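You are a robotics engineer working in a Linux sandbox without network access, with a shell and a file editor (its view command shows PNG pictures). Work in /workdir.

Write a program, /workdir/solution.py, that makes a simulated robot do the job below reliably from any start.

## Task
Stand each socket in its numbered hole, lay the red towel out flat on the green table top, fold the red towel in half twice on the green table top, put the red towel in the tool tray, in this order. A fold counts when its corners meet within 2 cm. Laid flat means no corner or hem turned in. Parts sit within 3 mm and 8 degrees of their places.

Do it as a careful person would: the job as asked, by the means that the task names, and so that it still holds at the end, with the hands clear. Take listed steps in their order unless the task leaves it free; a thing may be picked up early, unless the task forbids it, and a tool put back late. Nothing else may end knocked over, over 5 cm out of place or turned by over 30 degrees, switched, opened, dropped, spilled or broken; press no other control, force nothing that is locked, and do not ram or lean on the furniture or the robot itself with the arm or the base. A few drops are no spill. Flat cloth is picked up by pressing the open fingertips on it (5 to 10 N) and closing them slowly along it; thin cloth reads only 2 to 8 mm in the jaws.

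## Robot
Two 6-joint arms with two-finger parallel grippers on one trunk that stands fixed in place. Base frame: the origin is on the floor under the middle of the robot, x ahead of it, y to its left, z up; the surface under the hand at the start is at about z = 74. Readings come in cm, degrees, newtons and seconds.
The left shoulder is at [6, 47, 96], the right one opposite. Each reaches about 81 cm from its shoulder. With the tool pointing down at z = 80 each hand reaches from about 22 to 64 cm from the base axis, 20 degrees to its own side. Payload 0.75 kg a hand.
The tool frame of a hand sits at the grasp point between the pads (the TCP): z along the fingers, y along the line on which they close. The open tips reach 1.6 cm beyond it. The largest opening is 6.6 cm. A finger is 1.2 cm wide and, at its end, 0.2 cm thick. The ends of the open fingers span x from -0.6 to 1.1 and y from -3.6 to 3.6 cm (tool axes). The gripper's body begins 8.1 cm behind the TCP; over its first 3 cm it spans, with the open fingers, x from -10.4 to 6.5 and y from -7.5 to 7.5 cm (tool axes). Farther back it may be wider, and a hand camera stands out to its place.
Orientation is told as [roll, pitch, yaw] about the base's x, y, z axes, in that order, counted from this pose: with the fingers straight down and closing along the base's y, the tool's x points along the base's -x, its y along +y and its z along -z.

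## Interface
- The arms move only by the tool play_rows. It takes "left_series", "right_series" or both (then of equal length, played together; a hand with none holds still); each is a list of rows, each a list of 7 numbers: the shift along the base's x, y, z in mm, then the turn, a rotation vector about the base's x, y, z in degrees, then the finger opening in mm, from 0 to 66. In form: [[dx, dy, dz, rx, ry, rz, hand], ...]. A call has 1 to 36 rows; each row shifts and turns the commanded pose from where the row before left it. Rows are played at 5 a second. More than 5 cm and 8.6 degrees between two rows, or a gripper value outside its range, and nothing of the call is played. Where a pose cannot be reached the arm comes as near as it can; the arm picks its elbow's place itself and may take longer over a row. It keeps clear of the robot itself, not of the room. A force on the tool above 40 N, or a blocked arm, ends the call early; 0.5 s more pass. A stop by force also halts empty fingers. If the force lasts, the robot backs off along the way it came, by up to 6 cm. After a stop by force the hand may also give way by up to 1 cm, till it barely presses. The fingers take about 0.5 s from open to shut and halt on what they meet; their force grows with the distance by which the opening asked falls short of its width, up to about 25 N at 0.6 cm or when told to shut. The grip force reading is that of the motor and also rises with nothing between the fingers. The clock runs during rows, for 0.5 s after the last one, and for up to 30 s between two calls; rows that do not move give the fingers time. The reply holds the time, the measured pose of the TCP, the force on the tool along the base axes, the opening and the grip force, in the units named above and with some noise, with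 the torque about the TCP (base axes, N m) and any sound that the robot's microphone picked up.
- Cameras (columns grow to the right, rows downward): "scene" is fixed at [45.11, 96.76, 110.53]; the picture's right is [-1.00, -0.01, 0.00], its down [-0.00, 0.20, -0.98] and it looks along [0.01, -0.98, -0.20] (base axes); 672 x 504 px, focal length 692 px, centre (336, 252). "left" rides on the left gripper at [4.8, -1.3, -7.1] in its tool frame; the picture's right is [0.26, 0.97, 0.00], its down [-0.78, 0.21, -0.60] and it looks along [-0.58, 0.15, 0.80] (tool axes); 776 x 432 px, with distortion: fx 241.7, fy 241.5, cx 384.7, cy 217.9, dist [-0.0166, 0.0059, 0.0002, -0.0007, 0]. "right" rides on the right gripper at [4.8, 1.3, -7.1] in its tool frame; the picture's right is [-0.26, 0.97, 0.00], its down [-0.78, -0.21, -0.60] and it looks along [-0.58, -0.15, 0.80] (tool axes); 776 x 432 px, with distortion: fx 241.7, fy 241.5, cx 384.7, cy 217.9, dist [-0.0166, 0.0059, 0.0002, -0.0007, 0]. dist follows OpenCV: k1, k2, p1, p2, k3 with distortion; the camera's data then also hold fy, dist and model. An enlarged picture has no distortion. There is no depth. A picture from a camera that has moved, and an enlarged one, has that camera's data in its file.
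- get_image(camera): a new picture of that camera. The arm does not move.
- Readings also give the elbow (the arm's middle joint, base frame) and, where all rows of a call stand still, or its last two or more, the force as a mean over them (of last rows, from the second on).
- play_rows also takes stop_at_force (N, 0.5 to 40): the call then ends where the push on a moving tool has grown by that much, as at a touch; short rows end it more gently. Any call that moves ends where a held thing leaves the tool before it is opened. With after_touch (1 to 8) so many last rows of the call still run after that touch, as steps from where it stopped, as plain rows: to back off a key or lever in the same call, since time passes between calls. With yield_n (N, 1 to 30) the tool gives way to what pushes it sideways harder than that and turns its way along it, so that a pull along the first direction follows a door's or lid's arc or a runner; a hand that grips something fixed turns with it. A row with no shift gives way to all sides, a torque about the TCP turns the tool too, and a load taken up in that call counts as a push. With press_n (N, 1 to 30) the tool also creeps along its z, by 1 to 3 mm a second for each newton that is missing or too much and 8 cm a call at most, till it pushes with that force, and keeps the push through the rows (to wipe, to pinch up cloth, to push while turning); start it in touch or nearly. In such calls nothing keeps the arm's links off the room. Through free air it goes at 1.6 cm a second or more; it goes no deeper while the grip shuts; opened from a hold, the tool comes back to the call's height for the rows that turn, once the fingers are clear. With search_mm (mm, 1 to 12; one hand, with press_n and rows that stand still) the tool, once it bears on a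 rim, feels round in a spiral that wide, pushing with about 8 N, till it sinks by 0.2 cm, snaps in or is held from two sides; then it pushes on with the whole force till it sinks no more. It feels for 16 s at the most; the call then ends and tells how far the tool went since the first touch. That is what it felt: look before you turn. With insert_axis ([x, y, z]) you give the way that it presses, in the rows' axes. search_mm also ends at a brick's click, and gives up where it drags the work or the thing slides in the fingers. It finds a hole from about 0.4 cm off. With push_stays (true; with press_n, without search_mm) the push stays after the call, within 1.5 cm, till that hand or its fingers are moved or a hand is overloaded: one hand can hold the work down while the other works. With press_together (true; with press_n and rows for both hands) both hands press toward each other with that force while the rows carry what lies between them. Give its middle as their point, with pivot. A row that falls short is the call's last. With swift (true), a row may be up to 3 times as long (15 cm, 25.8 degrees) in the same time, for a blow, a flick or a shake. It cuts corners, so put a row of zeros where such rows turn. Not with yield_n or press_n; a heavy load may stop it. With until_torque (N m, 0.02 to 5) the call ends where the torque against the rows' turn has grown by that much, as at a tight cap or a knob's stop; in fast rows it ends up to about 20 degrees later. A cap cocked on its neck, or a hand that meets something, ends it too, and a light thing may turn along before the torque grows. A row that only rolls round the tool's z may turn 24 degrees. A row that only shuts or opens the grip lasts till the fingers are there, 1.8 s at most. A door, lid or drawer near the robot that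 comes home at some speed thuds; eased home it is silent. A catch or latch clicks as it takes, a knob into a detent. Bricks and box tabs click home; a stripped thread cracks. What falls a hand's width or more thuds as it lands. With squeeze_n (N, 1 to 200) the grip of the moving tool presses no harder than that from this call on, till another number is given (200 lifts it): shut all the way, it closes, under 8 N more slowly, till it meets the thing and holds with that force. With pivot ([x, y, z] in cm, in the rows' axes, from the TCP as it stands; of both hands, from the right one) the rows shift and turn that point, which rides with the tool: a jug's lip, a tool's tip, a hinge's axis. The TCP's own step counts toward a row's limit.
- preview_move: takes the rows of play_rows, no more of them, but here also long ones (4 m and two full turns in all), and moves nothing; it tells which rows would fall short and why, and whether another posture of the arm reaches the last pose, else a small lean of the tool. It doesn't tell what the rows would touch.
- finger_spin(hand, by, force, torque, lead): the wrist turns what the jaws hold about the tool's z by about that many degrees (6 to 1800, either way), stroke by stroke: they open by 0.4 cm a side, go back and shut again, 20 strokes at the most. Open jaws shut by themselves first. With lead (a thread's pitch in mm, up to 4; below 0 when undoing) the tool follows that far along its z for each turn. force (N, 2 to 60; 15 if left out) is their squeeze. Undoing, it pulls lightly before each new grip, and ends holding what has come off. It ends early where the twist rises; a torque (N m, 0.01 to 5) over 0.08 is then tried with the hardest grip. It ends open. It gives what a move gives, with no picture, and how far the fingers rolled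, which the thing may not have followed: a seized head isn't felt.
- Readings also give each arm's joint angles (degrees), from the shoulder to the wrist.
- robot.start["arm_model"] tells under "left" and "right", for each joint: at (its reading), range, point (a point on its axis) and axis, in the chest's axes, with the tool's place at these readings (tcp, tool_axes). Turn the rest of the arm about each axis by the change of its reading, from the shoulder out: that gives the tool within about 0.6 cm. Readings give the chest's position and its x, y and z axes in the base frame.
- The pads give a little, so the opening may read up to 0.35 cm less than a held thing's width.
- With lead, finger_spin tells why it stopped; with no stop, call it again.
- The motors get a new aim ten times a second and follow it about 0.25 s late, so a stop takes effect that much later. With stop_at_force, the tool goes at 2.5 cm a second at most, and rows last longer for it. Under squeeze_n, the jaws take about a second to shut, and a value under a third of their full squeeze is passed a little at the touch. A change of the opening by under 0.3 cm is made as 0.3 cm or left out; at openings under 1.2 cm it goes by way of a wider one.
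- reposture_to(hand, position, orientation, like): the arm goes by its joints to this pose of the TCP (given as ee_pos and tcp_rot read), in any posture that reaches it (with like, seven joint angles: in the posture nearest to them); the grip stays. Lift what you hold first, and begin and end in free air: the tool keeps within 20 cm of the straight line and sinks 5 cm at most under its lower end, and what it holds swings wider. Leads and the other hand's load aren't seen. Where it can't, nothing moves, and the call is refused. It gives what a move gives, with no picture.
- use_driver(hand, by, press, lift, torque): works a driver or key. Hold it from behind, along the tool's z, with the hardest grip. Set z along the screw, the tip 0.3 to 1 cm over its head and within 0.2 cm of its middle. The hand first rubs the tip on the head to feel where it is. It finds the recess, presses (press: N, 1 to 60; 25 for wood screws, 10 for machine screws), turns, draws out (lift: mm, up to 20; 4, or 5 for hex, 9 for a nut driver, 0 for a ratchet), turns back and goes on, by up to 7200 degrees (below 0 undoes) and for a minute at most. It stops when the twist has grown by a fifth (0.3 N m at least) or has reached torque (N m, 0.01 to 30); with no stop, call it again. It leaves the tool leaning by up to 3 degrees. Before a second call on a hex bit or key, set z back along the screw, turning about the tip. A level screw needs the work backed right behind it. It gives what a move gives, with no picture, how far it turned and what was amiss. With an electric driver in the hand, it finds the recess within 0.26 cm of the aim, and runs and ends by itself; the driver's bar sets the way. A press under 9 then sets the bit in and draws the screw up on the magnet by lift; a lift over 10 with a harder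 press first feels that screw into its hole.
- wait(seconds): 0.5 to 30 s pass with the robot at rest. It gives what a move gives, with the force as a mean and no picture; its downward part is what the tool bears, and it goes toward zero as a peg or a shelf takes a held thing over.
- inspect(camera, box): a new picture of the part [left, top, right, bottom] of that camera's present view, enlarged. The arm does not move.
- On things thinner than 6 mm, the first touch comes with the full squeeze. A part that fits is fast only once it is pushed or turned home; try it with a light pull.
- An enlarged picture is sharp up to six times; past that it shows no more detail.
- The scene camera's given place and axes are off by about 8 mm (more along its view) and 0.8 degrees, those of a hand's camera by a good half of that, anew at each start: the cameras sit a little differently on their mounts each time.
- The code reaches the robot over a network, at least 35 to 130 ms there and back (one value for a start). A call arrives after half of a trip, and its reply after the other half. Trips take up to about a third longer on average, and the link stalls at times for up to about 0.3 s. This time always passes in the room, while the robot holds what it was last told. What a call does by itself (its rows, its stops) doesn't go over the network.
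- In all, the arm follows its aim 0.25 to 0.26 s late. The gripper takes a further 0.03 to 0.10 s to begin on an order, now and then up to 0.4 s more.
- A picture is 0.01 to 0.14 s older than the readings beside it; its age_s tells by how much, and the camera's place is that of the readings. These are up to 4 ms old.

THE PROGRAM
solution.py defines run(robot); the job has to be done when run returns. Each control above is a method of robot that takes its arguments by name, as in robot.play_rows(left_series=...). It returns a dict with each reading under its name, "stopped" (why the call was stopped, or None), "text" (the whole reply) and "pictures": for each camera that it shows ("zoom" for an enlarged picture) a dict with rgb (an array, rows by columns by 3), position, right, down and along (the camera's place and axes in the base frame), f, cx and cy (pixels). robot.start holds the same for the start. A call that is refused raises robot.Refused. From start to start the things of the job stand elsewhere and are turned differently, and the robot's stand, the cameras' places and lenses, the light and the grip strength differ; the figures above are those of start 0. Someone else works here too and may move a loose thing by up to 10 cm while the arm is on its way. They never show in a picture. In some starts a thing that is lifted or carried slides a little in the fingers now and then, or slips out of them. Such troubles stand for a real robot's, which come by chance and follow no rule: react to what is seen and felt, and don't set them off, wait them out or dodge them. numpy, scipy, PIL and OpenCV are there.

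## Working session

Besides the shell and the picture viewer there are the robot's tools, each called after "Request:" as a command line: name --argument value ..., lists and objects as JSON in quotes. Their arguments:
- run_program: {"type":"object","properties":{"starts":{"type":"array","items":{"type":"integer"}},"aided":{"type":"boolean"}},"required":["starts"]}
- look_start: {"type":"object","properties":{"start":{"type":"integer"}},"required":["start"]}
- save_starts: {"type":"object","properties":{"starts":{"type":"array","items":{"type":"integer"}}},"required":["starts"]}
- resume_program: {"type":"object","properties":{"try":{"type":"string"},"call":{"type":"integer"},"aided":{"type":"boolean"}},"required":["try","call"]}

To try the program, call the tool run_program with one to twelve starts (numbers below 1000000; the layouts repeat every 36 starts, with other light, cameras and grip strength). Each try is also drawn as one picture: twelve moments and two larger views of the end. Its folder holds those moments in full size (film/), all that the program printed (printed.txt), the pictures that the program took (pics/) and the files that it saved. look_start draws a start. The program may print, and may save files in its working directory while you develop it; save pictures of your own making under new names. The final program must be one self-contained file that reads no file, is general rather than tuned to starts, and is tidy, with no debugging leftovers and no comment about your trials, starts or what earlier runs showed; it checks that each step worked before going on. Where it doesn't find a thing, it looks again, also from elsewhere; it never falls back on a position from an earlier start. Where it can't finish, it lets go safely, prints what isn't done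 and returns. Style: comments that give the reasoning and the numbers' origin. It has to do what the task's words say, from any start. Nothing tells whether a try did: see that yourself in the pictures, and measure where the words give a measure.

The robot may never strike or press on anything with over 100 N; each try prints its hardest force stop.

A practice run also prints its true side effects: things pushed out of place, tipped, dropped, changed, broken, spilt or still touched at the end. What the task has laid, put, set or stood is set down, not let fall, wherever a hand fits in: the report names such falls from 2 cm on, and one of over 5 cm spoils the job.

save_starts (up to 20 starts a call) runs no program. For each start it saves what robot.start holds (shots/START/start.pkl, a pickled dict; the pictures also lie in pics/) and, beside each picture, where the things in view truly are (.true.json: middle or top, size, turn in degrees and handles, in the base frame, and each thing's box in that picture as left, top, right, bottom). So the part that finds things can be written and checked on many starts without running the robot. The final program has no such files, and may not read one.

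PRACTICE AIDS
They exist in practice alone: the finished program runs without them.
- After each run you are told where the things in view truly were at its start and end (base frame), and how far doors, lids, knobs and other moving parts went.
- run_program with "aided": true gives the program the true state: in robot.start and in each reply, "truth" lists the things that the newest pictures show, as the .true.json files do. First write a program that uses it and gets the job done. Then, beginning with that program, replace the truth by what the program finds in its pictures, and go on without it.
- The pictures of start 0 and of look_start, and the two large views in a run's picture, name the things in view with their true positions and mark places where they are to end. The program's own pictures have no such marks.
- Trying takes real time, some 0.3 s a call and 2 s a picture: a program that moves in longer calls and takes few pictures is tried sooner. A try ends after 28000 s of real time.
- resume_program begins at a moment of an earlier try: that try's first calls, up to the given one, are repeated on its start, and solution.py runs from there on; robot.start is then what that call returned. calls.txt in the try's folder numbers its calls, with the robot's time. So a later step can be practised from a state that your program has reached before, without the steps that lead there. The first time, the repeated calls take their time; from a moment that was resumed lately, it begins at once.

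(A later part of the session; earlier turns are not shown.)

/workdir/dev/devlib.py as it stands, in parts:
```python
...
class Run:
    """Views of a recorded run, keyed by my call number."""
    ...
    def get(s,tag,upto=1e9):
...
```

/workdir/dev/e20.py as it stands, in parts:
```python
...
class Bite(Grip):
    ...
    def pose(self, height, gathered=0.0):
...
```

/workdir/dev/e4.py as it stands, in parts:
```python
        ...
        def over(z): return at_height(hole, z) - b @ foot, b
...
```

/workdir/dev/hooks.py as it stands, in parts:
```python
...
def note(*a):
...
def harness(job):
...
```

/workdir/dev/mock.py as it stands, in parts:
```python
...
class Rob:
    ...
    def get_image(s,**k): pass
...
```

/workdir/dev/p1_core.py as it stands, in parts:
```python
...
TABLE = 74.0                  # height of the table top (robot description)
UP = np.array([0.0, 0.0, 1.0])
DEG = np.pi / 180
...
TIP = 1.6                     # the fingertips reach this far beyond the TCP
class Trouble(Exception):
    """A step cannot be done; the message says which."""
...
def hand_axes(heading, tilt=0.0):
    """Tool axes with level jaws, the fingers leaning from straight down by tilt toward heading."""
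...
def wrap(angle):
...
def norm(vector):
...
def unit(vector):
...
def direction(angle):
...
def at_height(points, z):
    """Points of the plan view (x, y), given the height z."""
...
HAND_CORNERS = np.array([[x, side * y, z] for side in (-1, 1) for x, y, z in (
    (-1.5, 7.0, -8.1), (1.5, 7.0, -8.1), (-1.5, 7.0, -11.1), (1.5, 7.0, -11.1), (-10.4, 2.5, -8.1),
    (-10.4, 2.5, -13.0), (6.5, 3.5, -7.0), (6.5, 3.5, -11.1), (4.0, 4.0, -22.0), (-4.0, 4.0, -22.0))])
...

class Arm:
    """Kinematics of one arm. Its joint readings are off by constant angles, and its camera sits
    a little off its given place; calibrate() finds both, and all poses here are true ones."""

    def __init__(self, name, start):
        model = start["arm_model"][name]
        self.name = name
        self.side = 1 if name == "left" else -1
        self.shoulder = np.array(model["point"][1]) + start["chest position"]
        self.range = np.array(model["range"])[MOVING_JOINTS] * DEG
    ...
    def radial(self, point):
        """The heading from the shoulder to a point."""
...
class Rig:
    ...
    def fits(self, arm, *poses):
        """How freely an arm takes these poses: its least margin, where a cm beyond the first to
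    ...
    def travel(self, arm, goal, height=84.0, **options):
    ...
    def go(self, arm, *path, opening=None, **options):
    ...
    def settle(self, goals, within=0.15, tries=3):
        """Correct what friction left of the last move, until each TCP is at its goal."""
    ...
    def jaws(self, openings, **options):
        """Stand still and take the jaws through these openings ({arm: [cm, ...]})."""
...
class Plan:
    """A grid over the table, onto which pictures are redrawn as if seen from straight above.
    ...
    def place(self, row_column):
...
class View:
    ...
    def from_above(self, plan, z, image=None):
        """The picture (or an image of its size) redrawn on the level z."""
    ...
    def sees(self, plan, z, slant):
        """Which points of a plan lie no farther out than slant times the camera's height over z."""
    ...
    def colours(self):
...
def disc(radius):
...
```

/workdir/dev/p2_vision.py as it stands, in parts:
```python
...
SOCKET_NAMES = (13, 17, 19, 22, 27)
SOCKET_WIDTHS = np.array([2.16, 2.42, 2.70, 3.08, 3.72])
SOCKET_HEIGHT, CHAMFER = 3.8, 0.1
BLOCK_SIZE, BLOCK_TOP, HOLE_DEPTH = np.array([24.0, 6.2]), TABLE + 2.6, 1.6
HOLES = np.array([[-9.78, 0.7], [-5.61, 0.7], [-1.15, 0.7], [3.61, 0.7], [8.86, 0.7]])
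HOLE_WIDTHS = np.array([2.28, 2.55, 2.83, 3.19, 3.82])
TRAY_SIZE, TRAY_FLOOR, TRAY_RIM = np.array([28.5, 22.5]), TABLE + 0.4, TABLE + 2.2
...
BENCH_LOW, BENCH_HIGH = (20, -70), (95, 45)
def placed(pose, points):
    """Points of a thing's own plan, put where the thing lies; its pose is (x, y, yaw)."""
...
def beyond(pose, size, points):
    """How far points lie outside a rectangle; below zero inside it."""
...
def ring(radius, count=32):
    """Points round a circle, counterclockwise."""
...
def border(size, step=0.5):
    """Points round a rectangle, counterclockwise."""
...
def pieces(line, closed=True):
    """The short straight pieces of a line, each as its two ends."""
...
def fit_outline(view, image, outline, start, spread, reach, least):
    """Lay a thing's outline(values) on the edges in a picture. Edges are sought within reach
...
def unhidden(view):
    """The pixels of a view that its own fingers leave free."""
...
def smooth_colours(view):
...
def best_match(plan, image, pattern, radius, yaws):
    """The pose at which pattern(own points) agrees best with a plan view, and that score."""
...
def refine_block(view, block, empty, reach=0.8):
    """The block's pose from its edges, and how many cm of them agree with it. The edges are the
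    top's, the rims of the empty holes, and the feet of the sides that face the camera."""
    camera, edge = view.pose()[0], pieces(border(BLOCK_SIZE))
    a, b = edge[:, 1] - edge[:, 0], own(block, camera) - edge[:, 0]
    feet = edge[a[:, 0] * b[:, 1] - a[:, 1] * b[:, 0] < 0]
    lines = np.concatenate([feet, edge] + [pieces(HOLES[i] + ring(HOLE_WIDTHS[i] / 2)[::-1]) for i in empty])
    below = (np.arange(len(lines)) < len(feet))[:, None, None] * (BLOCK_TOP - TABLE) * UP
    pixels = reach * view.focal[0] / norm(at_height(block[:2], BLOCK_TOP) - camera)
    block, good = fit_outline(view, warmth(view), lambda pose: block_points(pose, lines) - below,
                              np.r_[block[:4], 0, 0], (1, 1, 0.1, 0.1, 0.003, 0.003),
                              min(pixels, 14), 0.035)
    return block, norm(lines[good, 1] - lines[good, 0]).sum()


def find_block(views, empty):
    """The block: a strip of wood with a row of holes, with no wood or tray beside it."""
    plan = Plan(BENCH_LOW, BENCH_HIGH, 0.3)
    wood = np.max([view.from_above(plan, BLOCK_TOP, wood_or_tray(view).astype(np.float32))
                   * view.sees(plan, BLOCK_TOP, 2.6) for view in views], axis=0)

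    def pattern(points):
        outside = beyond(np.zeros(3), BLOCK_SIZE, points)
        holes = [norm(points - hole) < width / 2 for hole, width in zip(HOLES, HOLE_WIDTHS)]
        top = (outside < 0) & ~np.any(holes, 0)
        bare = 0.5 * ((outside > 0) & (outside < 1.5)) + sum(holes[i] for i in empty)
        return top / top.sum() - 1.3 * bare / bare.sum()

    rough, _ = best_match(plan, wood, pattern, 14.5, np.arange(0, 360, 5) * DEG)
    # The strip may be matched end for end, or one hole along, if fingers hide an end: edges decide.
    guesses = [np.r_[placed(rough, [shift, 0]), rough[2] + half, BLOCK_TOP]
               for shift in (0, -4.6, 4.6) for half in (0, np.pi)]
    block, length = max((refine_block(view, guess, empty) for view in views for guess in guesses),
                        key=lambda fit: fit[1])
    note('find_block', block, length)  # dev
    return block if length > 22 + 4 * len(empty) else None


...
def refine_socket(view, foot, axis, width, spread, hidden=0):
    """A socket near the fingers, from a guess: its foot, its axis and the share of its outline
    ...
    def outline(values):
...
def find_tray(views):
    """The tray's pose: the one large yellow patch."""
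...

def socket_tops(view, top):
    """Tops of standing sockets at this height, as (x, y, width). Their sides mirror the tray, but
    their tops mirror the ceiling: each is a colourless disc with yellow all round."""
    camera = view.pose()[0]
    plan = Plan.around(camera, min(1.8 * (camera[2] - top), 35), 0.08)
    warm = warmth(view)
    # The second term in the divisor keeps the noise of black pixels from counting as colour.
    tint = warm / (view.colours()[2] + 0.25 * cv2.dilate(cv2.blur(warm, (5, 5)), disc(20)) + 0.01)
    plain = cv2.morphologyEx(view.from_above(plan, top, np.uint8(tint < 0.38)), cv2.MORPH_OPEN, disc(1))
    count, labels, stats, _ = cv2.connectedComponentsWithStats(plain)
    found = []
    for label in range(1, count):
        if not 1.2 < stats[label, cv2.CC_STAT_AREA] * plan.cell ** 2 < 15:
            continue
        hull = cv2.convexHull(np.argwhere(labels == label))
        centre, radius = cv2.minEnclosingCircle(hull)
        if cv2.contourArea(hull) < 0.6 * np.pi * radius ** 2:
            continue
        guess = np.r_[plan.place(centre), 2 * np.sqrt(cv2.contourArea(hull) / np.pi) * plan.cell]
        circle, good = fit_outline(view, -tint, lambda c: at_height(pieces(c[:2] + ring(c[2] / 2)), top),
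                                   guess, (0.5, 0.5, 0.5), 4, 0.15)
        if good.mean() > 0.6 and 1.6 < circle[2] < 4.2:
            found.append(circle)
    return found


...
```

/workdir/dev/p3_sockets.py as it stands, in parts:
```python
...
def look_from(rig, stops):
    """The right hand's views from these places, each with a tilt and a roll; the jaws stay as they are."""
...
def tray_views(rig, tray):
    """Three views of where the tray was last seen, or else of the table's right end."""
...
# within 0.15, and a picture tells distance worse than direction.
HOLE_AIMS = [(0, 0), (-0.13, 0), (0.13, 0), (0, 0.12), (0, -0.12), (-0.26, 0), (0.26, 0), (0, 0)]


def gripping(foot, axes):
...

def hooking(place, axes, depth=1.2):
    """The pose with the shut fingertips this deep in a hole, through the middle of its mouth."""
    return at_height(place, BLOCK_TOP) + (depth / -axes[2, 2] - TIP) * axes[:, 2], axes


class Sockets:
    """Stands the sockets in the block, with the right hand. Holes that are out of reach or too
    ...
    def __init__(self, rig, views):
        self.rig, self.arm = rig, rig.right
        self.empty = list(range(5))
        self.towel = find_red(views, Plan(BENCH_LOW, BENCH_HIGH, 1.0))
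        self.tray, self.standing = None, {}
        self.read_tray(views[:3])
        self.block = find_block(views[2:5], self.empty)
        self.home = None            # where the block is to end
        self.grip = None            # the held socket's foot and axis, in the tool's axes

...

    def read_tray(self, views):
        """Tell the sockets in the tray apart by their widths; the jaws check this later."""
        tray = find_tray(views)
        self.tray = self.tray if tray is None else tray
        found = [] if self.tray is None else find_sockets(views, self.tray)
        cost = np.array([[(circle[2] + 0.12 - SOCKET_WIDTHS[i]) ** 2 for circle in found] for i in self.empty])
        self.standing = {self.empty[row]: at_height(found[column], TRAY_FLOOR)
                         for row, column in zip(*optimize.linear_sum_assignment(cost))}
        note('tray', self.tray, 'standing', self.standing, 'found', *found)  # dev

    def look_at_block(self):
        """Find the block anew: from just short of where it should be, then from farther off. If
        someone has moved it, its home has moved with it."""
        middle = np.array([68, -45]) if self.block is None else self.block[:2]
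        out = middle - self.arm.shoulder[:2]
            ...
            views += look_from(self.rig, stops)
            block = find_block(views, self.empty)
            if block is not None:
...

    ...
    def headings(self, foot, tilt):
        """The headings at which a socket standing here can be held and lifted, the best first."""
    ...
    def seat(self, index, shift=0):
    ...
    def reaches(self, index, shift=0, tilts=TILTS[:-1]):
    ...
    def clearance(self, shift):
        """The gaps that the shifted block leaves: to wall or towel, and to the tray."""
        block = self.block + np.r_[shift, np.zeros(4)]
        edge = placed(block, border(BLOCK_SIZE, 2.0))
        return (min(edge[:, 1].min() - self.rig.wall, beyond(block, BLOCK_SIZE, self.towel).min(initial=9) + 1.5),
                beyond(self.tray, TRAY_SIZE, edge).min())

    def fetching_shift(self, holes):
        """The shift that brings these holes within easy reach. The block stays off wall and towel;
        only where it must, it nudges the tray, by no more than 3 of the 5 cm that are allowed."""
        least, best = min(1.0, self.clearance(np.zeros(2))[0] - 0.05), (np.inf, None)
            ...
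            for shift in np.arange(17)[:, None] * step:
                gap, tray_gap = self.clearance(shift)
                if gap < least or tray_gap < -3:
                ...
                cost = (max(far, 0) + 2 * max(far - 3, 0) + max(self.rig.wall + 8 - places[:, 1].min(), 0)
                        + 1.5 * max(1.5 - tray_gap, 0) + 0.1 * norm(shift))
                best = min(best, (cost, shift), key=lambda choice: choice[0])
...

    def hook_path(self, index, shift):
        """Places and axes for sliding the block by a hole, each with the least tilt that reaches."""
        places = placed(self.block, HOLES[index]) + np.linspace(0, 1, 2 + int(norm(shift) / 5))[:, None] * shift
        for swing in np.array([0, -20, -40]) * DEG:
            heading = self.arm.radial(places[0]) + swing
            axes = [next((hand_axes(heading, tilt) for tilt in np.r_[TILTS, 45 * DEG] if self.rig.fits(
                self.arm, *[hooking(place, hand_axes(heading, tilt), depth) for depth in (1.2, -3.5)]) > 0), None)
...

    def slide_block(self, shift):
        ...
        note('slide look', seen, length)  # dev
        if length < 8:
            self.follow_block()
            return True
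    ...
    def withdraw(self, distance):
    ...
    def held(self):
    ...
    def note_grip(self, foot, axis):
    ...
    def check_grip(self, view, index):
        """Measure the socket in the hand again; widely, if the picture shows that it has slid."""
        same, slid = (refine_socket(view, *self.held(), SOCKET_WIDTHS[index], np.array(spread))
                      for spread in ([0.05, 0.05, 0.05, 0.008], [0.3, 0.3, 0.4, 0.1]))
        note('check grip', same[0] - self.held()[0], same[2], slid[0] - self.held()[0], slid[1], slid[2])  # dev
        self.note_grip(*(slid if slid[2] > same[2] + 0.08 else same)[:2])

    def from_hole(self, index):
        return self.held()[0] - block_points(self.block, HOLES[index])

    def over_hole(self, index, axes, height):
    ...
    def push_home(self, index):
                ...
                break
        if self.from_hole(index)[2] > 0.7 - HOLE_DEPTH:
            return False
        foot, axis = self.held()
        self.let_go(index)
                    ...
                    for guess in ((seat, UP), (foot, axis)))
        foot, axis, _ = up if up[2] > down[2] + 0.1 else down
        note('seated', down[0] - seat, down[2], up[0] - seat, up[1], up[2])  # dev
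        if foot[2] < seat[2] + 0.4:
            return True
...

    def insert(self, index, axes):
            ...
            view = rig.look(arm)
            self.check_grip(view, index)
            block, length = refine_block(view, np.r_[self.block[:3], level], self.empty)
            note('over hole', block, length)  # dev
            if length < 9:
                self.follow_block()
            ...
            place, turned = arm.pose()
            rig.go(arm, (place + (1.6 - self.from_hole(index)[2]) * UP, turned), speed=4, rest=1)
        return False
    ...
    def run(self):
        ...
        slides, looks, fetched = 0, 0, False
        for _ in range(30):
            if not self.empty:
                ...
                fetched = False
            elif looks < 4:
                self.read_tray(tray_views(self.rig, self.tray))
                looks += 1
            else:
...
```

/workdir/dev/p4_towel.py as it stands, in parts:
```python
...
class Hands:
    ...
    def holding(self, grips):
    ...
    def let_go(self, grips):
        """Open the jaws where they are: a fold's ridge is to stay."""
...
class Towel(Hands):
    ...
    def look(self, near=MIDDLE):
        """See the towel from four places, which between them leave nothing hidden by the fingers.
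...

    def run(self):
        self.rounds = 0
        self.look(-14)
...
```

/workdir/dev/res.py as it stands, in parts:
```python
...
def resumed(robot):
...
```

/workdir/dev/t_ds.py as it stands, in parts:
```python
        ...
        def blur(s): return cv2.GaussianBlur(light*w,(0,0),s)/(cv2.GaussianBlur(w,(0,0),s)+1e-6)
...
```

```bash
cd /workdir/dev; python3 - <<'E'
s=open('p2_vision.py').read()
s=s.replace('''    """The block's pose from its edges, and how many cm of them agree with it. The edges are the
    top's, the rims of the empty holes, and the feet of the sides that face the camera."""''','''    """The block's pose from its edges, and how many cm of them agree with it: none, unless some
    of a rim does. The edges are the top's, the rims of the empty holes, and the feet of the near sides."""''')
s=s.replace('''    return block, norm(lines[good, 1] - lines[good, 0]).sum()
''','''    lengths = good * norm(lines[:, 1] - lines[:, 0])
    return block, lengths.sum() * (lengths[len(feet) + len(edge):].sum() > 1.2)
''')
s=s.replace('''def find_block(views, empty):
    """The block: a strip of wood with a row of holes, with no wood or tray beside it."""''','''def find_block(views, empty, last=None):
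    """The block: a strip of wood with a row of holes, with no wood or tray beside it.
    Its last known pose is one more guess to be checked against the pictures."""''')
s=s.replace('''               for shift in (0, -4.6, 4.6) for half in (0, np.pi)]
''','''               for shift in (0, -4.6, 4.6) for half in (0, np.pi)] + ([] if last is None else [last])
''')
s=s.replace('length > 22 + 4 * len(empty)','length > 34 + 5 * len(empty)')
a=s.index('def socket_tops')
s=s[:a]+'''def tint(view):
    """About 0 on steel that mirrors the ceiling, and 0.6 or more on the tray, on wood and on the table."""
    red, green, blue = np.moveaxis(smooth_colours(view), -1, 0)
    colour = np.maximum(red - blue, 2.2 * (green - red))
    # The second term in the divisor keeps the noise of black pixels from counting as colour.
    return colour / (view.colours()[2] + 0.25 * cv2.dilate(cv2.blur(colour, (5, 5)), disc(20)) + 0.01)


def socket_tops(view, top):
    """Tops of standing sockets at this height, as (x, y, width). Their sides mirror what they stand
    on, but their tops mirror the ceiling: each is a colourless disc with colour all round."""
    camera = view.pose()[0]
    plan, tinted = Plan.around(camera, min(1.8 * (camera[2] - top), 35), 0.08), tint(view)
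    plain = cv2.morphologyEx(view.from_above(plan, top, np.uint8(tinted < 0.38)), cv2.MORPH_OPEN, disc(1))
    count, labels, stats, _ = cv2.connectedComponentsWithStats(plain)
    found = []
    for label in range(1, count):
        if not 1.2 < stats[label, cv2.CC_STAT_AREA] * plan.cell ** 2 < 15:
            continue
        hull = cv2.convexHull(np.argwhere(labels == label))
        centre, radius = cv2.minEnclosingCircle(hull)
        if cv2.contourArea(hull) < 0.6 * np.pi * radius ** 2:
            continue
        guess = np.r_[plan.place(centre), 2 * np.sqrt(cv2.contourArea(hull) / np.pi) * plan.cell]
        circle, good = fit_outline(view, -tinted, lambda c: at_height(pieces(c[:2] + ring(c[2] / 2)), top),
                                   guess, (0.5, 0.5, 0.5), 4, 0.15)
        if good.mean() > 0.6 and 1.6 < circle[2] < 4.2:
            found.append(circle)
    return found


def find_sockets(views, allowed):
    """The sockets that stand where allowed(place) says that they may, as (x, y, width)."""
    groups = []
    for view in views:
        for circle in socket_tops(view, TRAY_FLOOR + SOCKET_HEIGHT):
            if allowed(circle[:2]):
                group = next((group for group in groups if norm(group[0][:2] - circle[:2]) < 1.2), None)
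                groups.append([circle]) if group is None else group.append(circle)
    return [np.median(group, axis=0) for group in groups]


def find_lying(views, width, allowed):
    """A socket on its side, as (x, y, yaw): a colourless oblong, as its upper half mirrors the ceiling."""
    plan, level = Plan(BENCH_LOW, (85, -5), 0.2), TRAY_FLOOR + width / 2
    seen = [view.from_above(plan, level, np.uint8(unhidden(view))) * view.sees(plan, level, 1.3) for view in views]
    plain = sum(each * view.from_above(plan, level, np.uint8(tint(view) < 0.38)) for view, each in zip(views, seen))
    plain = plain / (sum(seen) + 0.2) * allowed(plan.points)

    def pattern(points):
        outside = beyond(np.zeros(3), np.array([SOCKET_HEIGHT, 0.7 * width]), points)
        inside, around = outside < 0, (outside > 0.3) & (outside < 1.3)
        return inside / inside.sum() - around / around.sum()

    lying, score = best_match(plan, plain, pattern, 4, np.arange(0, 180, 6) * DEG)
    note('find_lying', lying, score)  # dev
    return lying if score > 0.4 else None
'''
open('p2_vision.py','w').write(s)
E
cat > t_top.py <<'E'
from t_out import *
import re, p2_vision as V, old_p2_v1 as O
np.set_printoptions(precision=2,suppress=True,linewidth=200)
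last=[]; V.note=O.note=lambda *a: last.append(a)
D=[]
for p in sorted(glob.glob('/workdir/runs/021_*')):
    r=Run(os.path.basename(p)); out=[]
    cs=[k for k in sorted(r.V) if r.V[k].arm.name=='right'][:3]; views=[r.V[k] for k in cs]; tray=V.find_tray(views)
    a=O.find_sockets(views,tray); b=V.find_sockets(views,lambda p:True)
    out.append('%d/%d'%(len(a),len(b))); out.append(np.sort([x[2] for x in b])+.12-SOCKET_WIDTHS if len(b)==5 else b)
    for l in open(p+'/notes.txt'):
        if '] pick' in l:
            c=int(re.match(r'\[c(\d+)',l).group(1)); f=np.array([float(x) for x in re.search(r'pick \d \[(.*?)\]',l).group(1).split()])
            t=[[x for x in M.socket_tops(r.V[c],78.2) if norm(x[:2]-f[:2])<1.5] for M in (O,V)]
            out.append('%.2f'%norm(t[0][0]-t[1][0]) if t[0] and t[1] else 'o%dn%d'%(len(t[0]),len(t[1])))
    st=np.array(b)[:,:2]
    V.find_lying(views,3.08,lambda p:(p[...,1]>-63)&(p[...,0]>27)&(norm(p[...,None,:]-st).min(-1)>2)); out.append(last[-1][1:])
    print(p[-2:],*out)
r=Run('021_start38'); views=[r.V[k] for k in (52,54,56)]; st=np.array(V.find_sockets(views,lambda p:True)); print(st); st=st[:,:2]
V.find_lying(views,3.08,lambda p:(p[...,1]>-63)&(p[...,0]>27)&(norm(p[...,None,:]-st).min(-1)>1.6)); print(last[-1], (-154%180)*DEG)
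E
python3 t_top.py
```

```text
38 5/8 [array([ 35.68, -55.41,   2.9 ]), array([ 35.87, -39.93,   2.15]), array([ 41.3 , -47.98,   2.4 ]), array([ 46.15, -55.51,   1.94]), array([ 57.96, -40.06,   1.66]), array([ 59.95, -43.37,   1.9 ]), array([ 62.43, -46.83,   2.1 ]), array([ 46.36, -40.57,   3.36])] 0.00 0.00 (array([ 54.6, -42.2,   2.3]), np.float32(0.39623114))
41 5/8 [array([ 34.66, -53.56,   2.91]), array([ 35.99, -38.25,   2.26]), array([ 40.76, -46.66,   2.46]), array([ 69.63, -39.48,   2.09]), array([ 45.11, -54.49,   2.  ]), array([ 46.38, -39.67,   3.47]), array([ 70.48, -43.72,   1.97]), array([ 70.99, -47.62,   1.73])] 0.00 0.00 0.00 0.00 0.01 (array([ 31.6, -62. ,   0. ]), np.float32(0.6564176))
44 5/7 [array([ 34.4 , -54.9 ,   2.95]), array([ 34.26, -39.4 ,   2.31]), array([ 39.84, -47.38,   2.45]), array([ 44.76, -39.84,   3.44]), array([ 65.77, -42.71,   1.7 ]), array([ 68.09, -46.19,   1.93]), array([ 44.88, -54.79,   2.03])] 0.00 0.00 0.00 0.00 0.00 (array([ 37.4 , -16.8 ,   2.09]), np.float32(0.6704654))
47 5/8 [array([ 33.06, -37.77,   2.31]), array([ 33.38, -53.17,   2.91]), array([ 38.7 , -45.64,   2.42]), array([ 43.86, -52.96,   2.  ]), array([ 43.52, -38.11,   3.53]), array([ 71.56, -40.89,   2.29]), array([ 74.97, -43.81,   2.02]), array([ 78.12, -46.57,   1.71])] 0.00 0.00 0.00 0.01 0.00 (array([ 50.8 , -20.  ,   3.04]), np.float32(0.5843308))
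50 5/6 [array([ 32.83, -38.08,   2.28]), array([ 33.46, -53.46,   2.88]), array([ 38.63, -45.81,   2.41]), array([ 43.93, -53.05,   1.97]), array([ 64.03, -45.92,   1.66]), array([ 43.32, -38.18,   3.49])] 0.00 0.00 0.00 0.00 0.00 (array([ 35.4, -62. ,   0. ]), np.float32(0.64925647))
52 5/8 [array([ 32.7 , -54.95,   2.89]), array([ 32.86, -39.53,   2.31]), array([ 38.26, -47.54,   2.43]), array([ 43.14, -55.03,   1.98]), array([ 43.22, -40.23,   3.44]), array([ 70.26, -50.08,   1.95]), array([ 74.7 , -50.12,   2.12]), array([ 78.72, -49.94,   1.62])] 0.00 0.00 0.00 0.00 0.00 (array([ 77. , -54.2,   0.1]), np.float32(0.56324553))
54 5/5 [-0.03  0.03 -0.07  0.01 -0.08] (array([ 45.6 , -30.2 ,   0.63]), np.float32(0.49365795))
55 5/9 [array([ 33.78, -55.49,   2.91]), array([ 33.6 , -40.13,   2.17]), array([ 39.22, -48.01,   2.4 ]), array([ 44.25, -55.35,   1.97]), array([ 61.79, -48.66,   1.71]), array([ 64.96, -46.42,   1.94]), array([ 68.1 , -44.06,   2.18]), array([ 72.01, -41.42,   2.42]), array([ 44.08, -40.51,   3.44])] 0.00 0.00 0.00 0.00 0.00 (array([ 78.4 , -38.2 ,   2.09]), np.float32(0.47748575))
56 5/6 [array([ 35.97, -42.34,   2.03]), array([ 37.06, -57.15,   3.73]), array([ 41.51, -49.38,   2.7 ]), array([ 47.49, -56.99,   2.46]), array([ 46.42, -41.73,   2.92]), array([ 63.94, -44.9 ,   1.75])] 0.00 0.00 0.00 0.00 0.00 (array([ 53.8 , -45.8 ,   1.68]), np.float32(0.5781265))
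57 5/9 [array([ 36.67, -38.81,   2.39]), array([ 37.12, -54.27,   3.03]), array([ 42.43, -46.63,   2.56]), array([ 47.59, -53.98,   2.11]), array([ 47.22, -39.02,   3.58]), array([ 68.05, -38.54,   1.61]), array([ 70.2 , -41.85,   1.84]), array([ 72.57, -45.4 ,   2.15]), array([ 75.04, -49.14,   2.36])] 0.00 o0n0 0.00 0.01 0.00 0.01 0.00 (array([ 49.  , -20.4 ,   2.83]), np.float32(0.53326344))
71 5/7 [array([ 35.56, -40.99,   2.85]), array([ 35.43, -51.49,   1.95]), array([ 43.  , -46.59,   2.47]), array([ 50.42, -51.7 ,   3.49]), array([ 51.  , -41.28,   2.16]), array([ 68.13, -36.74,   1.74]), array([ 68.93, -40.85,   2.02])] 0.00 0.00 0.00 0.00 0.00 (array([ 46.8 , -30.2 ,   2.51]), np.float32(0.4589026))
72 5/5 [-0.17 -0.04 -0.12 -0.1  -0.16] 0.00 0.00 0.00 0.00 0.00 0.00 (array([ 29.4, -61.8,   0.1]), np.float32(0.58802307))
[[ 35.87 -39.94   2.23]
 [ 41.32 -47.97   2.48]
 [ 58.32 -39.99   1.74]
 [ 62.03 -46.86   2.06]
 [ 59.62 -43.42   1.85]
 [ 46.74 -55.84   1.96]
 [ 69.16 -55.74   3.95]]
('find_lying', array([ 43.6 , -50.8 ,   1.99]), np.float32(0.8514111)) 0.4537856055185257
```

```bash
cd /workdir/dev; python3 - <<'E'
s=open('p2_vision.py').read()
a=s.index('def tint(view)'); b=s.index('def socket_tops')
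s=s[:a]+'''def chroma(view):
    """About 0 on steel that mirrors the ceiling; over 0.6 of the brightness on tray, wood and table."""
    red, green, blue = np.moveaxis(smooth_colours(view), -1, 0)
    return np.maximum(red - blue, 2.2 * (green - red))


'''+s[b:]
s=s.replace('''    plan, tinted = Plan.around(camera, min(1.8 * (camera[2] - top), 35), 0.08), tint(view)
    plain = cv2.morphologyEx(view.from_above(plan, top, np.uint8(tinted < 0.38))''','''    plan, colour = Plan.around(camera, min(1.8 * (camera[2] - top), 35), 0.08), chroma(view)
    # The second term in the divisor keeps the noise of black pixels from counting as colour.
    tint = colour / (view.colours()[2] + 0.25 * cv2.dilate(cv2.blur(colour, (5, 5)), disc(20)) + 0.01)
    plain = cv2.morphologyEx(view.from_above(plan, top, np.uint8(tint < 0.38))''').replace('-tinted','-tint')
s=s.replace('''    plain = sum(each * view.from_above(plan, level, np.uint8(tint(view) < 0.38)) for view, each in zip(views, seen))
''','''    plain = sum(each * view.from_above(plan, level, np.uint8(chroma(view) < 0.45 * view.colours()[2] - 0.02))
                for view, each in zip(views, seen))
''')
s+='''

def lying_yaw(view, centre, width):
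    """The direction of a lying socket's axis: what it mirrors is drawn out in streaks along it."""
    plan = Plan.around(centre, 2, 0.05)
    light = cv2.GaussianBlur(np.log(view.from_above(plan, centre[2] + width / 3).sum(2) + 15.0), (0, 0), 3)
    slope = (np.gradient(light, axis=0) + 1j * np.gradient(light, axis=1))[norm(plan.points - centre[:2]) < 0.45 * width]
    return np.angle(np.sum(slope ** 2 / (np.abs(slope) + 1e-6))) / 2 + np.pi / 2


def shows_hexagon(view, top, width):
    """Whether a socket's upper end, seen from above, shows its hexagon and not the square for the driver."""
    circles = top[:2] + np.linspace(0.2, 0.45, 12)[:, None, None] * width * ring(1.0, 48)
    pixels = view.pixels(at_height(circles, top[2])).astype(np.float32)
    waves = np.abs(np.fft.rfft(cv2.remap(view.colours()[2], pixels, None, cv2.INTER_LINEAR), axis=1).sum(0))
    note('waves', waves[:10])  # dev
    return waves[6] > waves[4]
'''
open('p2_vision.py','w').write(s)

s=open('p3_sockets.py').read()
def rep(a,b):
    global s
    assert s.count(a)==1,(s.count(a),a)
    s=s.replace(a,b)
rep('''        self.tray, self.standing = None, {}
        self.read_tray(views[:3])
        self.block = find_block(views[2:5], self.empty)
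''','''        self.tray, self.standing = None, {}
        self.block = find_block(views[2:5], self.empty)
        self.read_tray(views[:3])
''')
rep('''    def read_tray(self, views):
        """Tell the sockets in the tray apart by their widths; the jaws check this later."""
        tray = find_tray(views)
        self.tray = self.tray if tray is None else tray
        found = [] if self.tray is None else find_sockets(views, self.tray)
''','''    def in_tray(self, places):
        return self.tray is not None and beyond(self.tray, TRAY_SIZE, places) < 0

    def floor(self, place):
        return TRAY_FLOOR if self.in_tray(place) else TABLE

    def open_ground(self, places):
        """Where a socket may have got to: the tray and the table, but not what the block hides."""
        return ((beyond(self.block, BLOCK_SIZE, places) > 0.7) & (places[..., 0] > self.rig.front + 0.5)
                & (places[..., 1] > self.rig.wall + 0.5))

    def read_tray(self, views, strays=False):
        """Tell the standing sockets apart by their widths; the jaws check this later."""
        tray = find_tray(views)
        self.tray = self.tray if tray is None else tray
        found = find_sockets(views, lambda place: self.in_tray(place) or (
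            strays and self.open_ground(place) and beyond(self.block, BLOCK_SIZE, place) > 2))
''')
rep('at_height(found[column], TRAY_FLOOR)','at_height(found[column], self.floor(found[column]))')
rep('block = find_block(views, self.empty)','block = find_block(views, self.empty, self.block)')
rep('''        """The gaps that the shifted block leaves: to wall or towel, and to the tray."""
        block = self.block + np.r_[shift, np.zeros(4)]
        edge = placed(block, border(BLOCK_SIZE, 2.0))
        return (min(edge[:, 1].min() - self.rig.wall, beyond(block, BLOCK_SIZE, self.towel).min(initial=9) + 1.5),
                beyond(self.tray, TRAY_SIZE, edge).min())
''','''        """The gaps that the shifted block leaves to wall and tray, and the area of towel in its way."""
        block = self.block + np.r_[shift, np.zeros(4)]
        edge = placed(block, border(BLOCK_SIZE, 2.0))
        return (edge[:, 1].min() - self.rig.wall, beyond(self.tray, TRAY_SIZE, edge).min(),
                (beyond(block, BLOCK_SIZE, self.towel) < 0).sum())
''')
rep('''The block stays off wall and towel;
        only where it must, it nudges the tray, by no more than 3 of the 5 cm that are allowed."""''','''The block stays off the wall. Only
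        where it must, it pushes the towel aside, or nudges the tray by up to 3 of the 5 cm allowed."""''')
rep('gap, tray_gap = self.clearance(shift)','gap, tray_gap, cloth = self.clearance(shift)')
rep('+ 1.5 * max(1.5 - tray_gap, 0) + 0.1 * norm(shift))','+ 1.5 * max(1.5 - tray_gap, 0) + 0.6 * np.sqrt(cloth) + 0.1 * norm(shift))')
rep('''        """Places and axes for sliding the block by a hole, each with the least tilt that reaches."""
        places = placed(self.block, HOLES[index]) + np.linspace(0, 1, 2 + int(norm(shift) / 5))[:, None] * shift
''','''        """Places and axes for sliding the block by a hole, each with the least tilt that reaches.
        The fingertips cross half the hole before they draw the block along."""
        way = shift + (HOLE_WIDTHS[index] / 2 - 0.7) * unit(shift)
        places = placed(self.block, HOLES[index]) + np.linspace(0, 1, 2 + int(norm(shift) / 5))[:, None] * way
''')
rep('''        if length < 8:
''','''        if length < 15:
''')
rep('if length < 9:','if length < 15:')
rep('''        """Measure the socket in the hand again; widely, if the picture shows that it has slid."""
        same, slid = (refine_socket(view, *self.held(), SOCKET_WIDTHS[index], np.array(spread))
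                      for spread in ([0.05, 0.05, 0.05, 0.008], [0.3, 0.3, 0.4, 0.1]))
        note('check grip', same[0] - self.held()[0], same[2], slid[0] - self.held()[0], slid[1], slid[2])  # dev
        self.note_grip(*(slid if slid[2] > same[2] + 0.08 else same)[:2])
''','''        """Measure the socket in the hand again; widely, if the picture shows that it has slid.
        A true fit finds over half of the outline. False if there is none, or the socket sits askew."""
        same, slid = (refine_socket(view, *self.held(), SOCKET_WIDTHS[index], np.array(spread))
                      for spread in ([0.05, 0.05, 0.05, 0.008], [0.3, 0.3, 0.4, 0.1]))
        note('check grip', same[0] - self.held()[0], same[2], slid[0] - self.held()[0], slid[1], slid[2])  # dev
        foot, axis, share = slid if slid[2] > same[2] + 0.08 else same
        self.note_grip(foot, axis)
        return share > 0.45
''')
rep('''        if self.from_hole(index)[2] > 0.7 - HOLE_DEPTH:
            return False
''','''        # A socket that jams half way mostly drops home once the jaws no longer bend it sideways.
        if self.from_hole(index)[2] > -0.6:
            return False
''')
rep('''        foot, axis, _ = up if up[2] > down[2] + 0.1 else down''','''        foot, axis, share = up if up[2] > down[2] + 0.1 else down''')
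rep('if foot[2] < seat[2] + 0.4:','if foot[2] < seat[2] + 0.4 and share > 0.42:')
rep('''            self.check_grip(view, index)
''','''            if not self.check_grip(view, index):
                return False
''')
rep('''(place + (1.6 - self.from_hole(index)[2]) * UP, turned), speed=4, rest=1)''','''(place + (2.2 - self.from_hole(index)[2]) * UP, turned), speed=4, rest=1)''')
rep('''    def run(self):
''','''    # ------------------------------------------------------------ a socket that has fallen over

    def room(self, points):
        """How far points of the hand stay from the wall, and from sockets and block unless above them."""
        low = points[points[:, 2] < TRAY_FLOOR + SOCKET_HEIGHT + 1.5]
        return min(points[:, 1].min() - self.rig.wall, beyond(self.block, BLOCK_SIZE, low).min(initial=9),
                   *[norm(low[:, :2] - foot[:2]).min(initial=9) - SOCKET_WIDTHS[i] / 2 for i, foot in self.standing.items()])

    def can_turn_over(self, place, heading):
        poses = [astride(at_height(place, self.floor(place) + height), heading, tilt)
                 for height in (1.3, 4) for tilt in np.linspace(*TURN_OVER, 4)]
        rim = abs(beyond(self.tray, TRAY_SIZE, place)) - 3.5
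        return min(rim, self.rig.fits(self.arm, *poses), *[self.room(hand_points(pose, 5.0)) - 2 for pose in poses]) > 0

    def quarter_turn(self, index, place, heading, lying):
        """Turn a socket over by most of a quarter turn; the end that points toward heading goes up.
        It is set down 14 degrees short, on an edge, and rocks on by itself, which moves it by 0.4."""
        rig, arm, width = self.rig, self.arm, SOCKET_WIDTHS[index]
        before, after = np.array([width, SOCKET_HEIGHT])[::1 if lying else -1] / 2
        short = np.pi / 2 - np.ptp(TURN_OVER)
        start = at_height(place, self.floor(place) + before + 0.2)
        end = at_height(place[:2] + 0.4 * direction(heading), self.floor(place) + after * np.cos(short) + before * np.sin(short) - 0.1)
        rig.go(arm, astride(start + 1.5 * UP, heading, TURN_OVER[0]), speed=8, opening=width + 1.6)
        rig.go(arm, astride(start, heading, TURN_OVER[0]), speed=4)
        rig.settle({arm: astride(start, heading, TURN_OVER[0])}, within=0.25, tries=2)
        rig.jaws({arm: [0.0, 0.0]})
        note('quarter', arm.opening, arm.pose()[0] - astride(start, heading, TURN_OVER[0])[0])  # dev
        if self.holding(index):
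            rig.go(arm, *[astride(end + 1.5 * UP, heading, tilt) for tilt in np.linspace(*TURN_OVER, 4)], speed=6)
            rig.go(arm, astride(end, heading, TURN_OVER[1]), speed=3, rest=1)
            rig.robot.get_image(camera='scene')  # dev
        self.let_go(index)
        rig.go(arm, *[astride(end + 2.5 * UP, heading, tilt) for tilt in np.linspace(*TURN_OVER, 4)[::-1]], speed=6, rest=1)

    def stand_up(self, index, place, heading):
        """Stand a lying socket on end, and if that is the wrong one, turn it on by two quarters more."""
        self.rig.travel(self.arm, astride(at_height(place, TABLE + 7), heading, TURN_OVER[0]))
        self.quarter_turn(index, place, heading, True)
        view, top = self.rig.look(self.arm), self.floor(place) + SOCKET_HEIGHT
        for circle in socket_tops(view, top):
            note('stood', circle, TRUTH.get(['thirteen', 'seventeen', 'nineteen', 'twenty-two', 'twenty-seven'][index] + ' millimetre socket'))  # dev
            if norm(circle[:2] - place[:2]) < 2 and not shows_hexagon(view, at_height(circle, top), SOCKET_WIDTHS[index]):
                for lying in (False, True):
                    self.quarter_turn(index, circle[:2], heading, lying)
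                    self.rig.look(self.arm)  # dev
        self.withdraw(4.5)

    def shift_lying(self, index, place, yaw):
        """Lay a lying socket where there is room to turn it over. The jaws take it by its flanks or
        by its ends, whichever keeps the fingers farther from the rim and from other things."""
        rig, arm, width = self.rig, self.arm, SOCKET_WIDTHS[index]
        spots = [(self.tray[:2] + radius * way, arm.radial(place) + swing * DEG)
                 for radius in (3, 6, 9, 16, 20) for swing in (0, -30, 30, -60, 60, -90, 90) for way in ring(1.0, 12)]
        spot = next((spot for spot in spots if self.can_turn_over(*spot)), None)
        centre, choices = at_height(place, self.floor(place) + width / 2 + 0.2), []
        for quarter, tilt in itertools.product(range(4), np.array([0, 15, -15, 30]) * DEG):
            pose, span = astride(centre, yaw + quarter * np.pi / 2, tilt), (width, SOCKET_HEIGHT)[quarter % 2] + 1.2
            points = hand_points(pose, span)
            if spot and rig.fits(arm, pose) > 0:
                rim = np.abs(beyond(self.tray, TRAY_SIZE - 0.3, points[:2])).min()
                choices.append((min(self.room(points), rim, 1.0) - abs(tilt), quarter * np.pi / 2, tilt, span))
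        if not choices:
            raise Trouble("the %d socket has fallen where it cannot be stood up" % SOCKET_NAMES[index])
        _, swing, tilt, span = max(choices)
        # The socket is the same end for end, so the hand takes the nearer of two headings.
        heading = arm.radial(spot[0]) + wrap(2 * (spot[1] + swing - arm.radial(spot[0]))) / 2
        goal = at_height(spot[0], self.floor(spot[0]) + width / 2)
        note('SHIFT', place, yaw, swing, tilt, spot)  # dev
        rig.travel(arm, astride(centre + 2 * UP, yaw + swing, tilt), opening=span)
        rig.go(arm, astride(centre, yaw + swing, tilt), speed=3, rest=1)
        rig.jaws({arm: [0.0, 0.0]})
        if arm.opening > 1.5 and rig.travel(arm, astride(goal + 2 * UP, heading, tilt), height=83, speed=10):
            rig.go(arm, astride(goal, heading, tilt), speed=3, rest=1)
        rig.jaws({arm: [span, span]})
        self.withdraw(4.5)

    def search(self, index, widely):
        """Look for a socket that is not where it was. If it lies on its side, set about standing it up."""
        rig, width = self.rig, SOCKET_WIDTHS[index]
        views = tray_views(rig, self.tray)
        if widely:
            views += look_from(rig, [((60, -52, 92), 0, 0), ((56, -30, 92), -10, 0), ((40, -22, 93), -20, 0)])
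        self.read_tray(views, strays=True)
        if index in self.standing or self.tray is None:
            return
        lying = find_lying(views, width, lambda places: np.all(
            [self.open_ground(places)] + [norm(places - foot[:2]) > SOCKET_WIDTHS[i] / 2 + 0.3 for i, foot in self.standing.items()], 0))
        if lying is None:
            return
        out = min(norm(lying[:2] - self.arm.shoulder[:2]) - 4, 58)
        view, = look_from(rig, [(at_height(self.arm.shoulder[:2] + out * direction(self.arm.radial(lying)), 84), 5 * (out > 45) * 4 - 5, 0)])
        centre = at_height(lying, self.floor(lying) + width / 2)
        yaw = lying_yaw(view, centre, width)
        note('LYING', lying, yaw, TRUTH.get(['thirteen', 'seventeen', 'nineteen', 'twenty-two', 'twenty-seven'][index] + ' millimetre socket'))  # dev
        heading = next((heading for heading in (yaw, yaw + np.pi) if self.can_turn_over(centre, heading)), None)
        if heading is None:
            self.shift_lying(index, centre, yaw)
        else:
            self.stand_up(index, centre, heading)

    def run(self):
''')
rep('''            elif looks < 4:
                self.read_tray(tray_views(self.rig, self.tray))
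''','''            elif looks < 10:
                self.search(wanted[0], widely=looks % 3 == 2)
''')
rep('for _ in range(30):','for _ in range(36):')
rep('''def hooking(place''','''def astride(centre, heading, tilt):
    """The pose with the fingertips either side of a socket's centre, and 0.6 beyond it."""
    axes = hand_axes(heading, tilt)
    return centre - (TIP - 0.6) * axes[:, 2], axes


def hooking(place''')
rep('''HOLE_AIMS =''','''HOLE_AIMS =''')
rep('''(0.26, 0), (0, 0)]
''','''(0.26, 0), (0, 0)]
TURN_OVER = np.array([-32, 44]) * DEG       # the tilts at which bracket and camera still clear the tray's rim
''')
open('p3_sockets.py','w').write(s)

s=open('p1_core.py').read()
rep('''class Arm:
''','''def hand_points(pose, opening):
    """Points that mark out the hand, on lines from its two fingertips (which come first) to its corners."""
    tips = np.array([[0, side * opening / 2, TIP] for side in (-1, 1)] * 10)
    return pose[0] + np.linspace(tips, HAND_CORNERS, 6).reshape(-1, 3) @ pose[1].T


class Arm:
''')
open('p1_core.py','w').write(s)
E
python3 mkres.py 021_start38:48; grep -n 'find_block\|over hole' ../runs/021_start38/notes.txt | tail -2 | cut -c1-120
cat > e21.py <<'E'
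from p4_towel import *  # dev
from hooks import *  # dev

def job(robot):
    rig = resumed(robot)
    s = Sockets.__new__(Sockets); s.rig, s.arm = rig, rig.right
    s.empty = [0, 1, 2, 3]; s.towel = np.zeros((0, 2)); s.tray = np.array([41.3, -48.7, 1.57]); s.standing = {}
    s.block = np.array([63.76, -48.25, 5.25, 76.41, 0, 0]); s.home = s.block[:2]; s.grip = None
    for k in range(4):
        s.search(3, False)
        if 3 in s.standing: break
    note('done', s.standing)
    if 3 in s.standing:
        p = s.standing.pop(3)
        h = next((h for h in np.arange(-90, 91, 15) * DEG if s.can_turn_over(p, h)), None); note('h', h)
        if h is not None:
            rig.travel(s.arm, astride(at_height(p, TABLE + 7), h, TURN_OVER[0]))
            for lying in (False, True):
                s.quarter_turn(3, p, h, lying); rig.look(s.arm); note(TRUTH['twenty-two millimetre socket'])

run = harness(job)
E
./build.sh p1_core.py p2_vision.py p3_sockets.py hooks.py res.py e21.py; sed -i 's/O.find_sockets(views,tray); b=V.find_sockets(views,lambda p:True)/O.find_sockets(views,tray); b=V.find_sockets(views,lambda p:beyond(tray,TRAY_SIZE,p)<0)/' t_top.py; python3 t_top.py | cut -c1-200
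```

```text
021_start38:48 65.8 [[45.2, -17.6, 74.1], [44.3, -26.8, 77.6], [50.2, -27.5, 74.1], [59.7, -5.2, 74.1]]
5:[c18 t23 w58] find_block [ 63.71 -48.42   5.25  76.51   0.    -0.  ] 71.75
11:[c29 t42 w93] over hole [ 63.76 -48.25   5.25  76.41  -0.    -0.  ] 27.84
1573 lines
38 5/5 [-0.1  -0.15 -0.18 -0.06 -0.24] 0.00 0.00 (array([ 45.2 , -25.8 ,   0.94]), np.float32(0.24620849))
41 5/5 [-0.04 -0.04 -0.12 -0.05 -0.13] 0.00 0.00 0.00 0.00 0.01 (array([ 41.4 , -13.8 ,   0.73]), np.float32(0.15226395))
44 5/5 [-0.01  0.01 -0.13 -0.01 -0.16] 0.00 0.00 0.00 0.00 0.00 (array([ 37.4 , -16.6 ,   2.09]), np.float32(0.5376327))
47 5/5 [-0.04  0.01 -0.16 -0.05 -0.07] 0.00 0.00 0.00 0.01 0.00 (array([ 40.  , -13.2 ,   3.04]), np.float32(0.5242076))
50 5/5 [-0.07 -0.02 -0.17 -0.08 -0.11] 0.00 0.00 0.00 0.00 0.00 (array([ 41.6 , -13.8 ,   1.99]), np.float32(0.28446448))
52 5/5 [-0.06  0.01 -0.15 -0.07 -0.16] 0.00 0.00 0.00 0.00 0.00 (array([ 42.4 , -15.6 ,   0.84]), np.float32(0.16322887))
54 5/5 [-0.03  0.03 -0.07  0.01 -0.08] (array([ 59.8 , -28.8 ,   1.68]), np.float32(0.32025924))
55 5/5 [-0.07 -0.13 -0.18 -0.05 -0.16] 0.00 0.00 0.00 0.00 0.00 (array([ 45.2 , -20.  ,   1.68]), np.float32(0.3705777))
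56 5/5 [-0.01  0.16  0.12 -0.04  0.13] 0.00 0.00 0.00 0.00 0.00 (array([ 36.8 , -19.2 ,   1.68]), np.float32(0.2349853))
57 5/5 [ 0.07  0.09 -0.02  0.07 -0.02] 0.00 o0n0 0.00 0.01 0.00 0.01 0.00 (array([ 49.4 , -10.4 ,   0.94]), np.float32(0.18579365))
71 5/5 [-0.09 -0.14 -0.11 -0.11 -0.11] 0.00 0.00 0.00 0.00 0.00 (array([ 48.8 , -18.4 ,   1.68]), np.float32(0.34047368))
72 5/5 [-0.17 -0.04 -0.12 -0.1  -0.16] 0.00 0.00 0.00 0.00 0.00 0.00 (array([ 29.  , -30.4 ,   3.04]), np.float32(0.60668254))
[[ 35.87 -39.94   2.23]
 [ 41.32 -47.97   2.48]
 [ 58.32 -39.99   1.74]
 [ 62.03 -46.86   2.06]
 [ 59.62 -43.42   1.85]
 [ 46.74 -55.84   1.96]
 [ 69.16 -55.74   3.95]]
('find_lying', array([ 43.6 , -50.8 ,   1.88]), np.float32(0.18197033)) 0.4537856055185257
```

Request:
resume_program --try "021_start38" --call 48 --aided true

```text
start 38: the program ran to its end; ended at 79 s after 9 calls; force stops 0; side effects: none; picture: runs/026_start38/film.png
truly, at the start (base frame, cm): socket block middle [64.3, -48.0, 75.3], turned -59.0 degrees; thirteen millimetre socket middle [46.8, -55.2, 76.3], turned -90.0 degrees; seventeen millimetre socket middle [36.4, -39.6, 76.3], turned -90.0 degrees; nineteen millimetre socket middle [41.8, -47.7, 76.3], turned -90.0 degrees; twenty-two millimetre socket middle [36.3, -55.1, 76.3], turned -90.0 degrees; twenty-seven millimetre socket middle [46.9, -40.2, 76.3], turned -90.0 degrees; red towel middle [49.4, -16.1, 75.6], its own corners [[45.2, -17.6, 74.1], [44.3, -26.8, 77.6], [50.2, -27.5, 74.1], [59.7, -5.2, 74.1]], 29% lying open; green table top top [60.0, 7.7, 74.0], turned 90.0 degrees; tray top [41.8, -48.2, 74.4], turned -90.0 degrees; tool tray middle [41.8, -48.2, 75.1], turned -90.0 degrees
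truly, at the end (base frame, cm): socket block middle [64.1, -48.0, 75.3], turned -59.0 degrees; thirteen millimetre socket middle [47.3, -55.6, 76.3], turned -93.0 degrees; seventeen millimetre socket middle [36.4, -39.6, 76.3], turned -90.0 degrees; nineteen millimetre socket middle [41.8, -47.7, 76.3], turned -90.0 degrees; twenty-two millimetre socket middle [44.3, -50.4, 75.9], turned -154.0 degrees; twenty-seven millimetre socket middle [69.3, -55.3, 76.9], turned -90.0 degrees; red towel middle [49.4, -16.1, 75.6], its own corners [[45.2, -17.6, 74.1], [44.3, -26.8, 77.6], [50.2, -27.5, 74.1], [59.7, -5.2, 74.1]], 29% lying open; green table top top [60.0, 7.7, 74.0], turned 90.0 degrees; tray top [41.8, -48.2, 74.4], turned -90.0 degrees; tool tray middle [41.8, -48.2, 75.1], turned -90.0 degrees; folded blue t-shirt middle [45.9, 60.3, 76.9], turned -89.0 degrees; folded blue t-shirt middle [47.6, 60.8, 74.9], turned -91.0 degrees
Traceback (most recent call last):
  File "solution.py", line 1527, in run
    try: job(Recorder(robot))
         ~~~^^^^^^^^^^^^^^^^^
  File "solution.py", line 1562, in job
    s.search(3, False)
    ~~~~~~~~^^^^^^^^^^
  File "solution.py", line 1453, in search
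    self.shift_lying(index, centre, yaw)
    ~~~~~~~~~~~~~~~~^^^^^^^^^^^^^^^^^^^^
  File "solution.py", line 1419, in shift_lying
    raise Trouble("the %d socket has fallen where it cannot be stood up" % SOCKET_NAMES[index])
<run_path>.Trouble: the 22 socket has fallen where it cannot be stood up

calls 9 t 79.4 wall 80
```

```bash
cd /workdir/dev; cut -c1-250 ../runs/026_start38/notes.txt | head -12; python3 t_pic.py 2 776 026_38:1-9; python3 - <<'E'
from t_out import *
import p2_vision as V
np.set_printoptions(precision=2,suppress=True,linewidth=200)
r=Run('021_start38')
for c in (52,54,56):
    v=r.V[c]; px=v.pixels(np.array([[43.8+d,-50.7+d*.8,77.2] for d in (-1,-.5,0,.5,1)])).astype(int)
    print(c,[ (round(float(chroma(v)[y,x]),2),round(float(v.colours()[2][y,x]),2)) for x,y in px], v.arm.balance)
E
```

```text
[c0 t0 w62] RESUMED 021_start38 48
[c0 t0 w62] wall -64.75 24.75
[c7 t76 w74] find_tray [ 41.3  -48.7    1.57] 1.18
[c7 t76 w75] tray [ 41.3  -48.7    1.57] standing {0: array([ 46.73, -55.83,  74.4 ]), 1: array([ 35.89, -39.94,  74.4 ]), 2: array([ 41.33, -47.98,  74.4 ])} found [ 35.89 -39.94   2.22] [ 41.33 -47.98   2.49] [ 46.73 -55.83   1.96]
[c7 t76 w75] find_lying [ 26.2  -62.4    1.68] 0.42
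[c9 t79 w79] LYING [ 26.2  -62.4    1.68] 0.02 {'name': 'twenty-two millimetre socket', 'centre': [44.3, -50.4, 75.9], 'size': [3.1, 3.1, 3.8], 'yaw': -154.0, 'tilt': 90, 'foot_top_z': [74.3, 77.5]}
[c9 t79 w80] Traceback (most recent call last):
  File "solution.py", line 1527, in run
    try: job(Recorder(robot))
         ~~~^^^^^^^^^^^^^^^^^
  File "solution.py", line 1562, in job
    s.search(3, False)
52 [(0.2, 0.25), (0.11, 0.28), (0.08, 0.21), (0.05, 0.15), (0.13, 0.18)] [0.99 1.   1.09]
54 [(0.17, 0.28), (0.11, 0.29), (0.08, 0.21), (0.08, 0.19), (0.3, 0.37)] [0.99 1.   1.09]
56 [(0.2, 0.26), (0.11, 0.25), (0.06, 0.15), (0.04, 0.12), (0.11, 0.16)] [0.99 1.   1.09]
```

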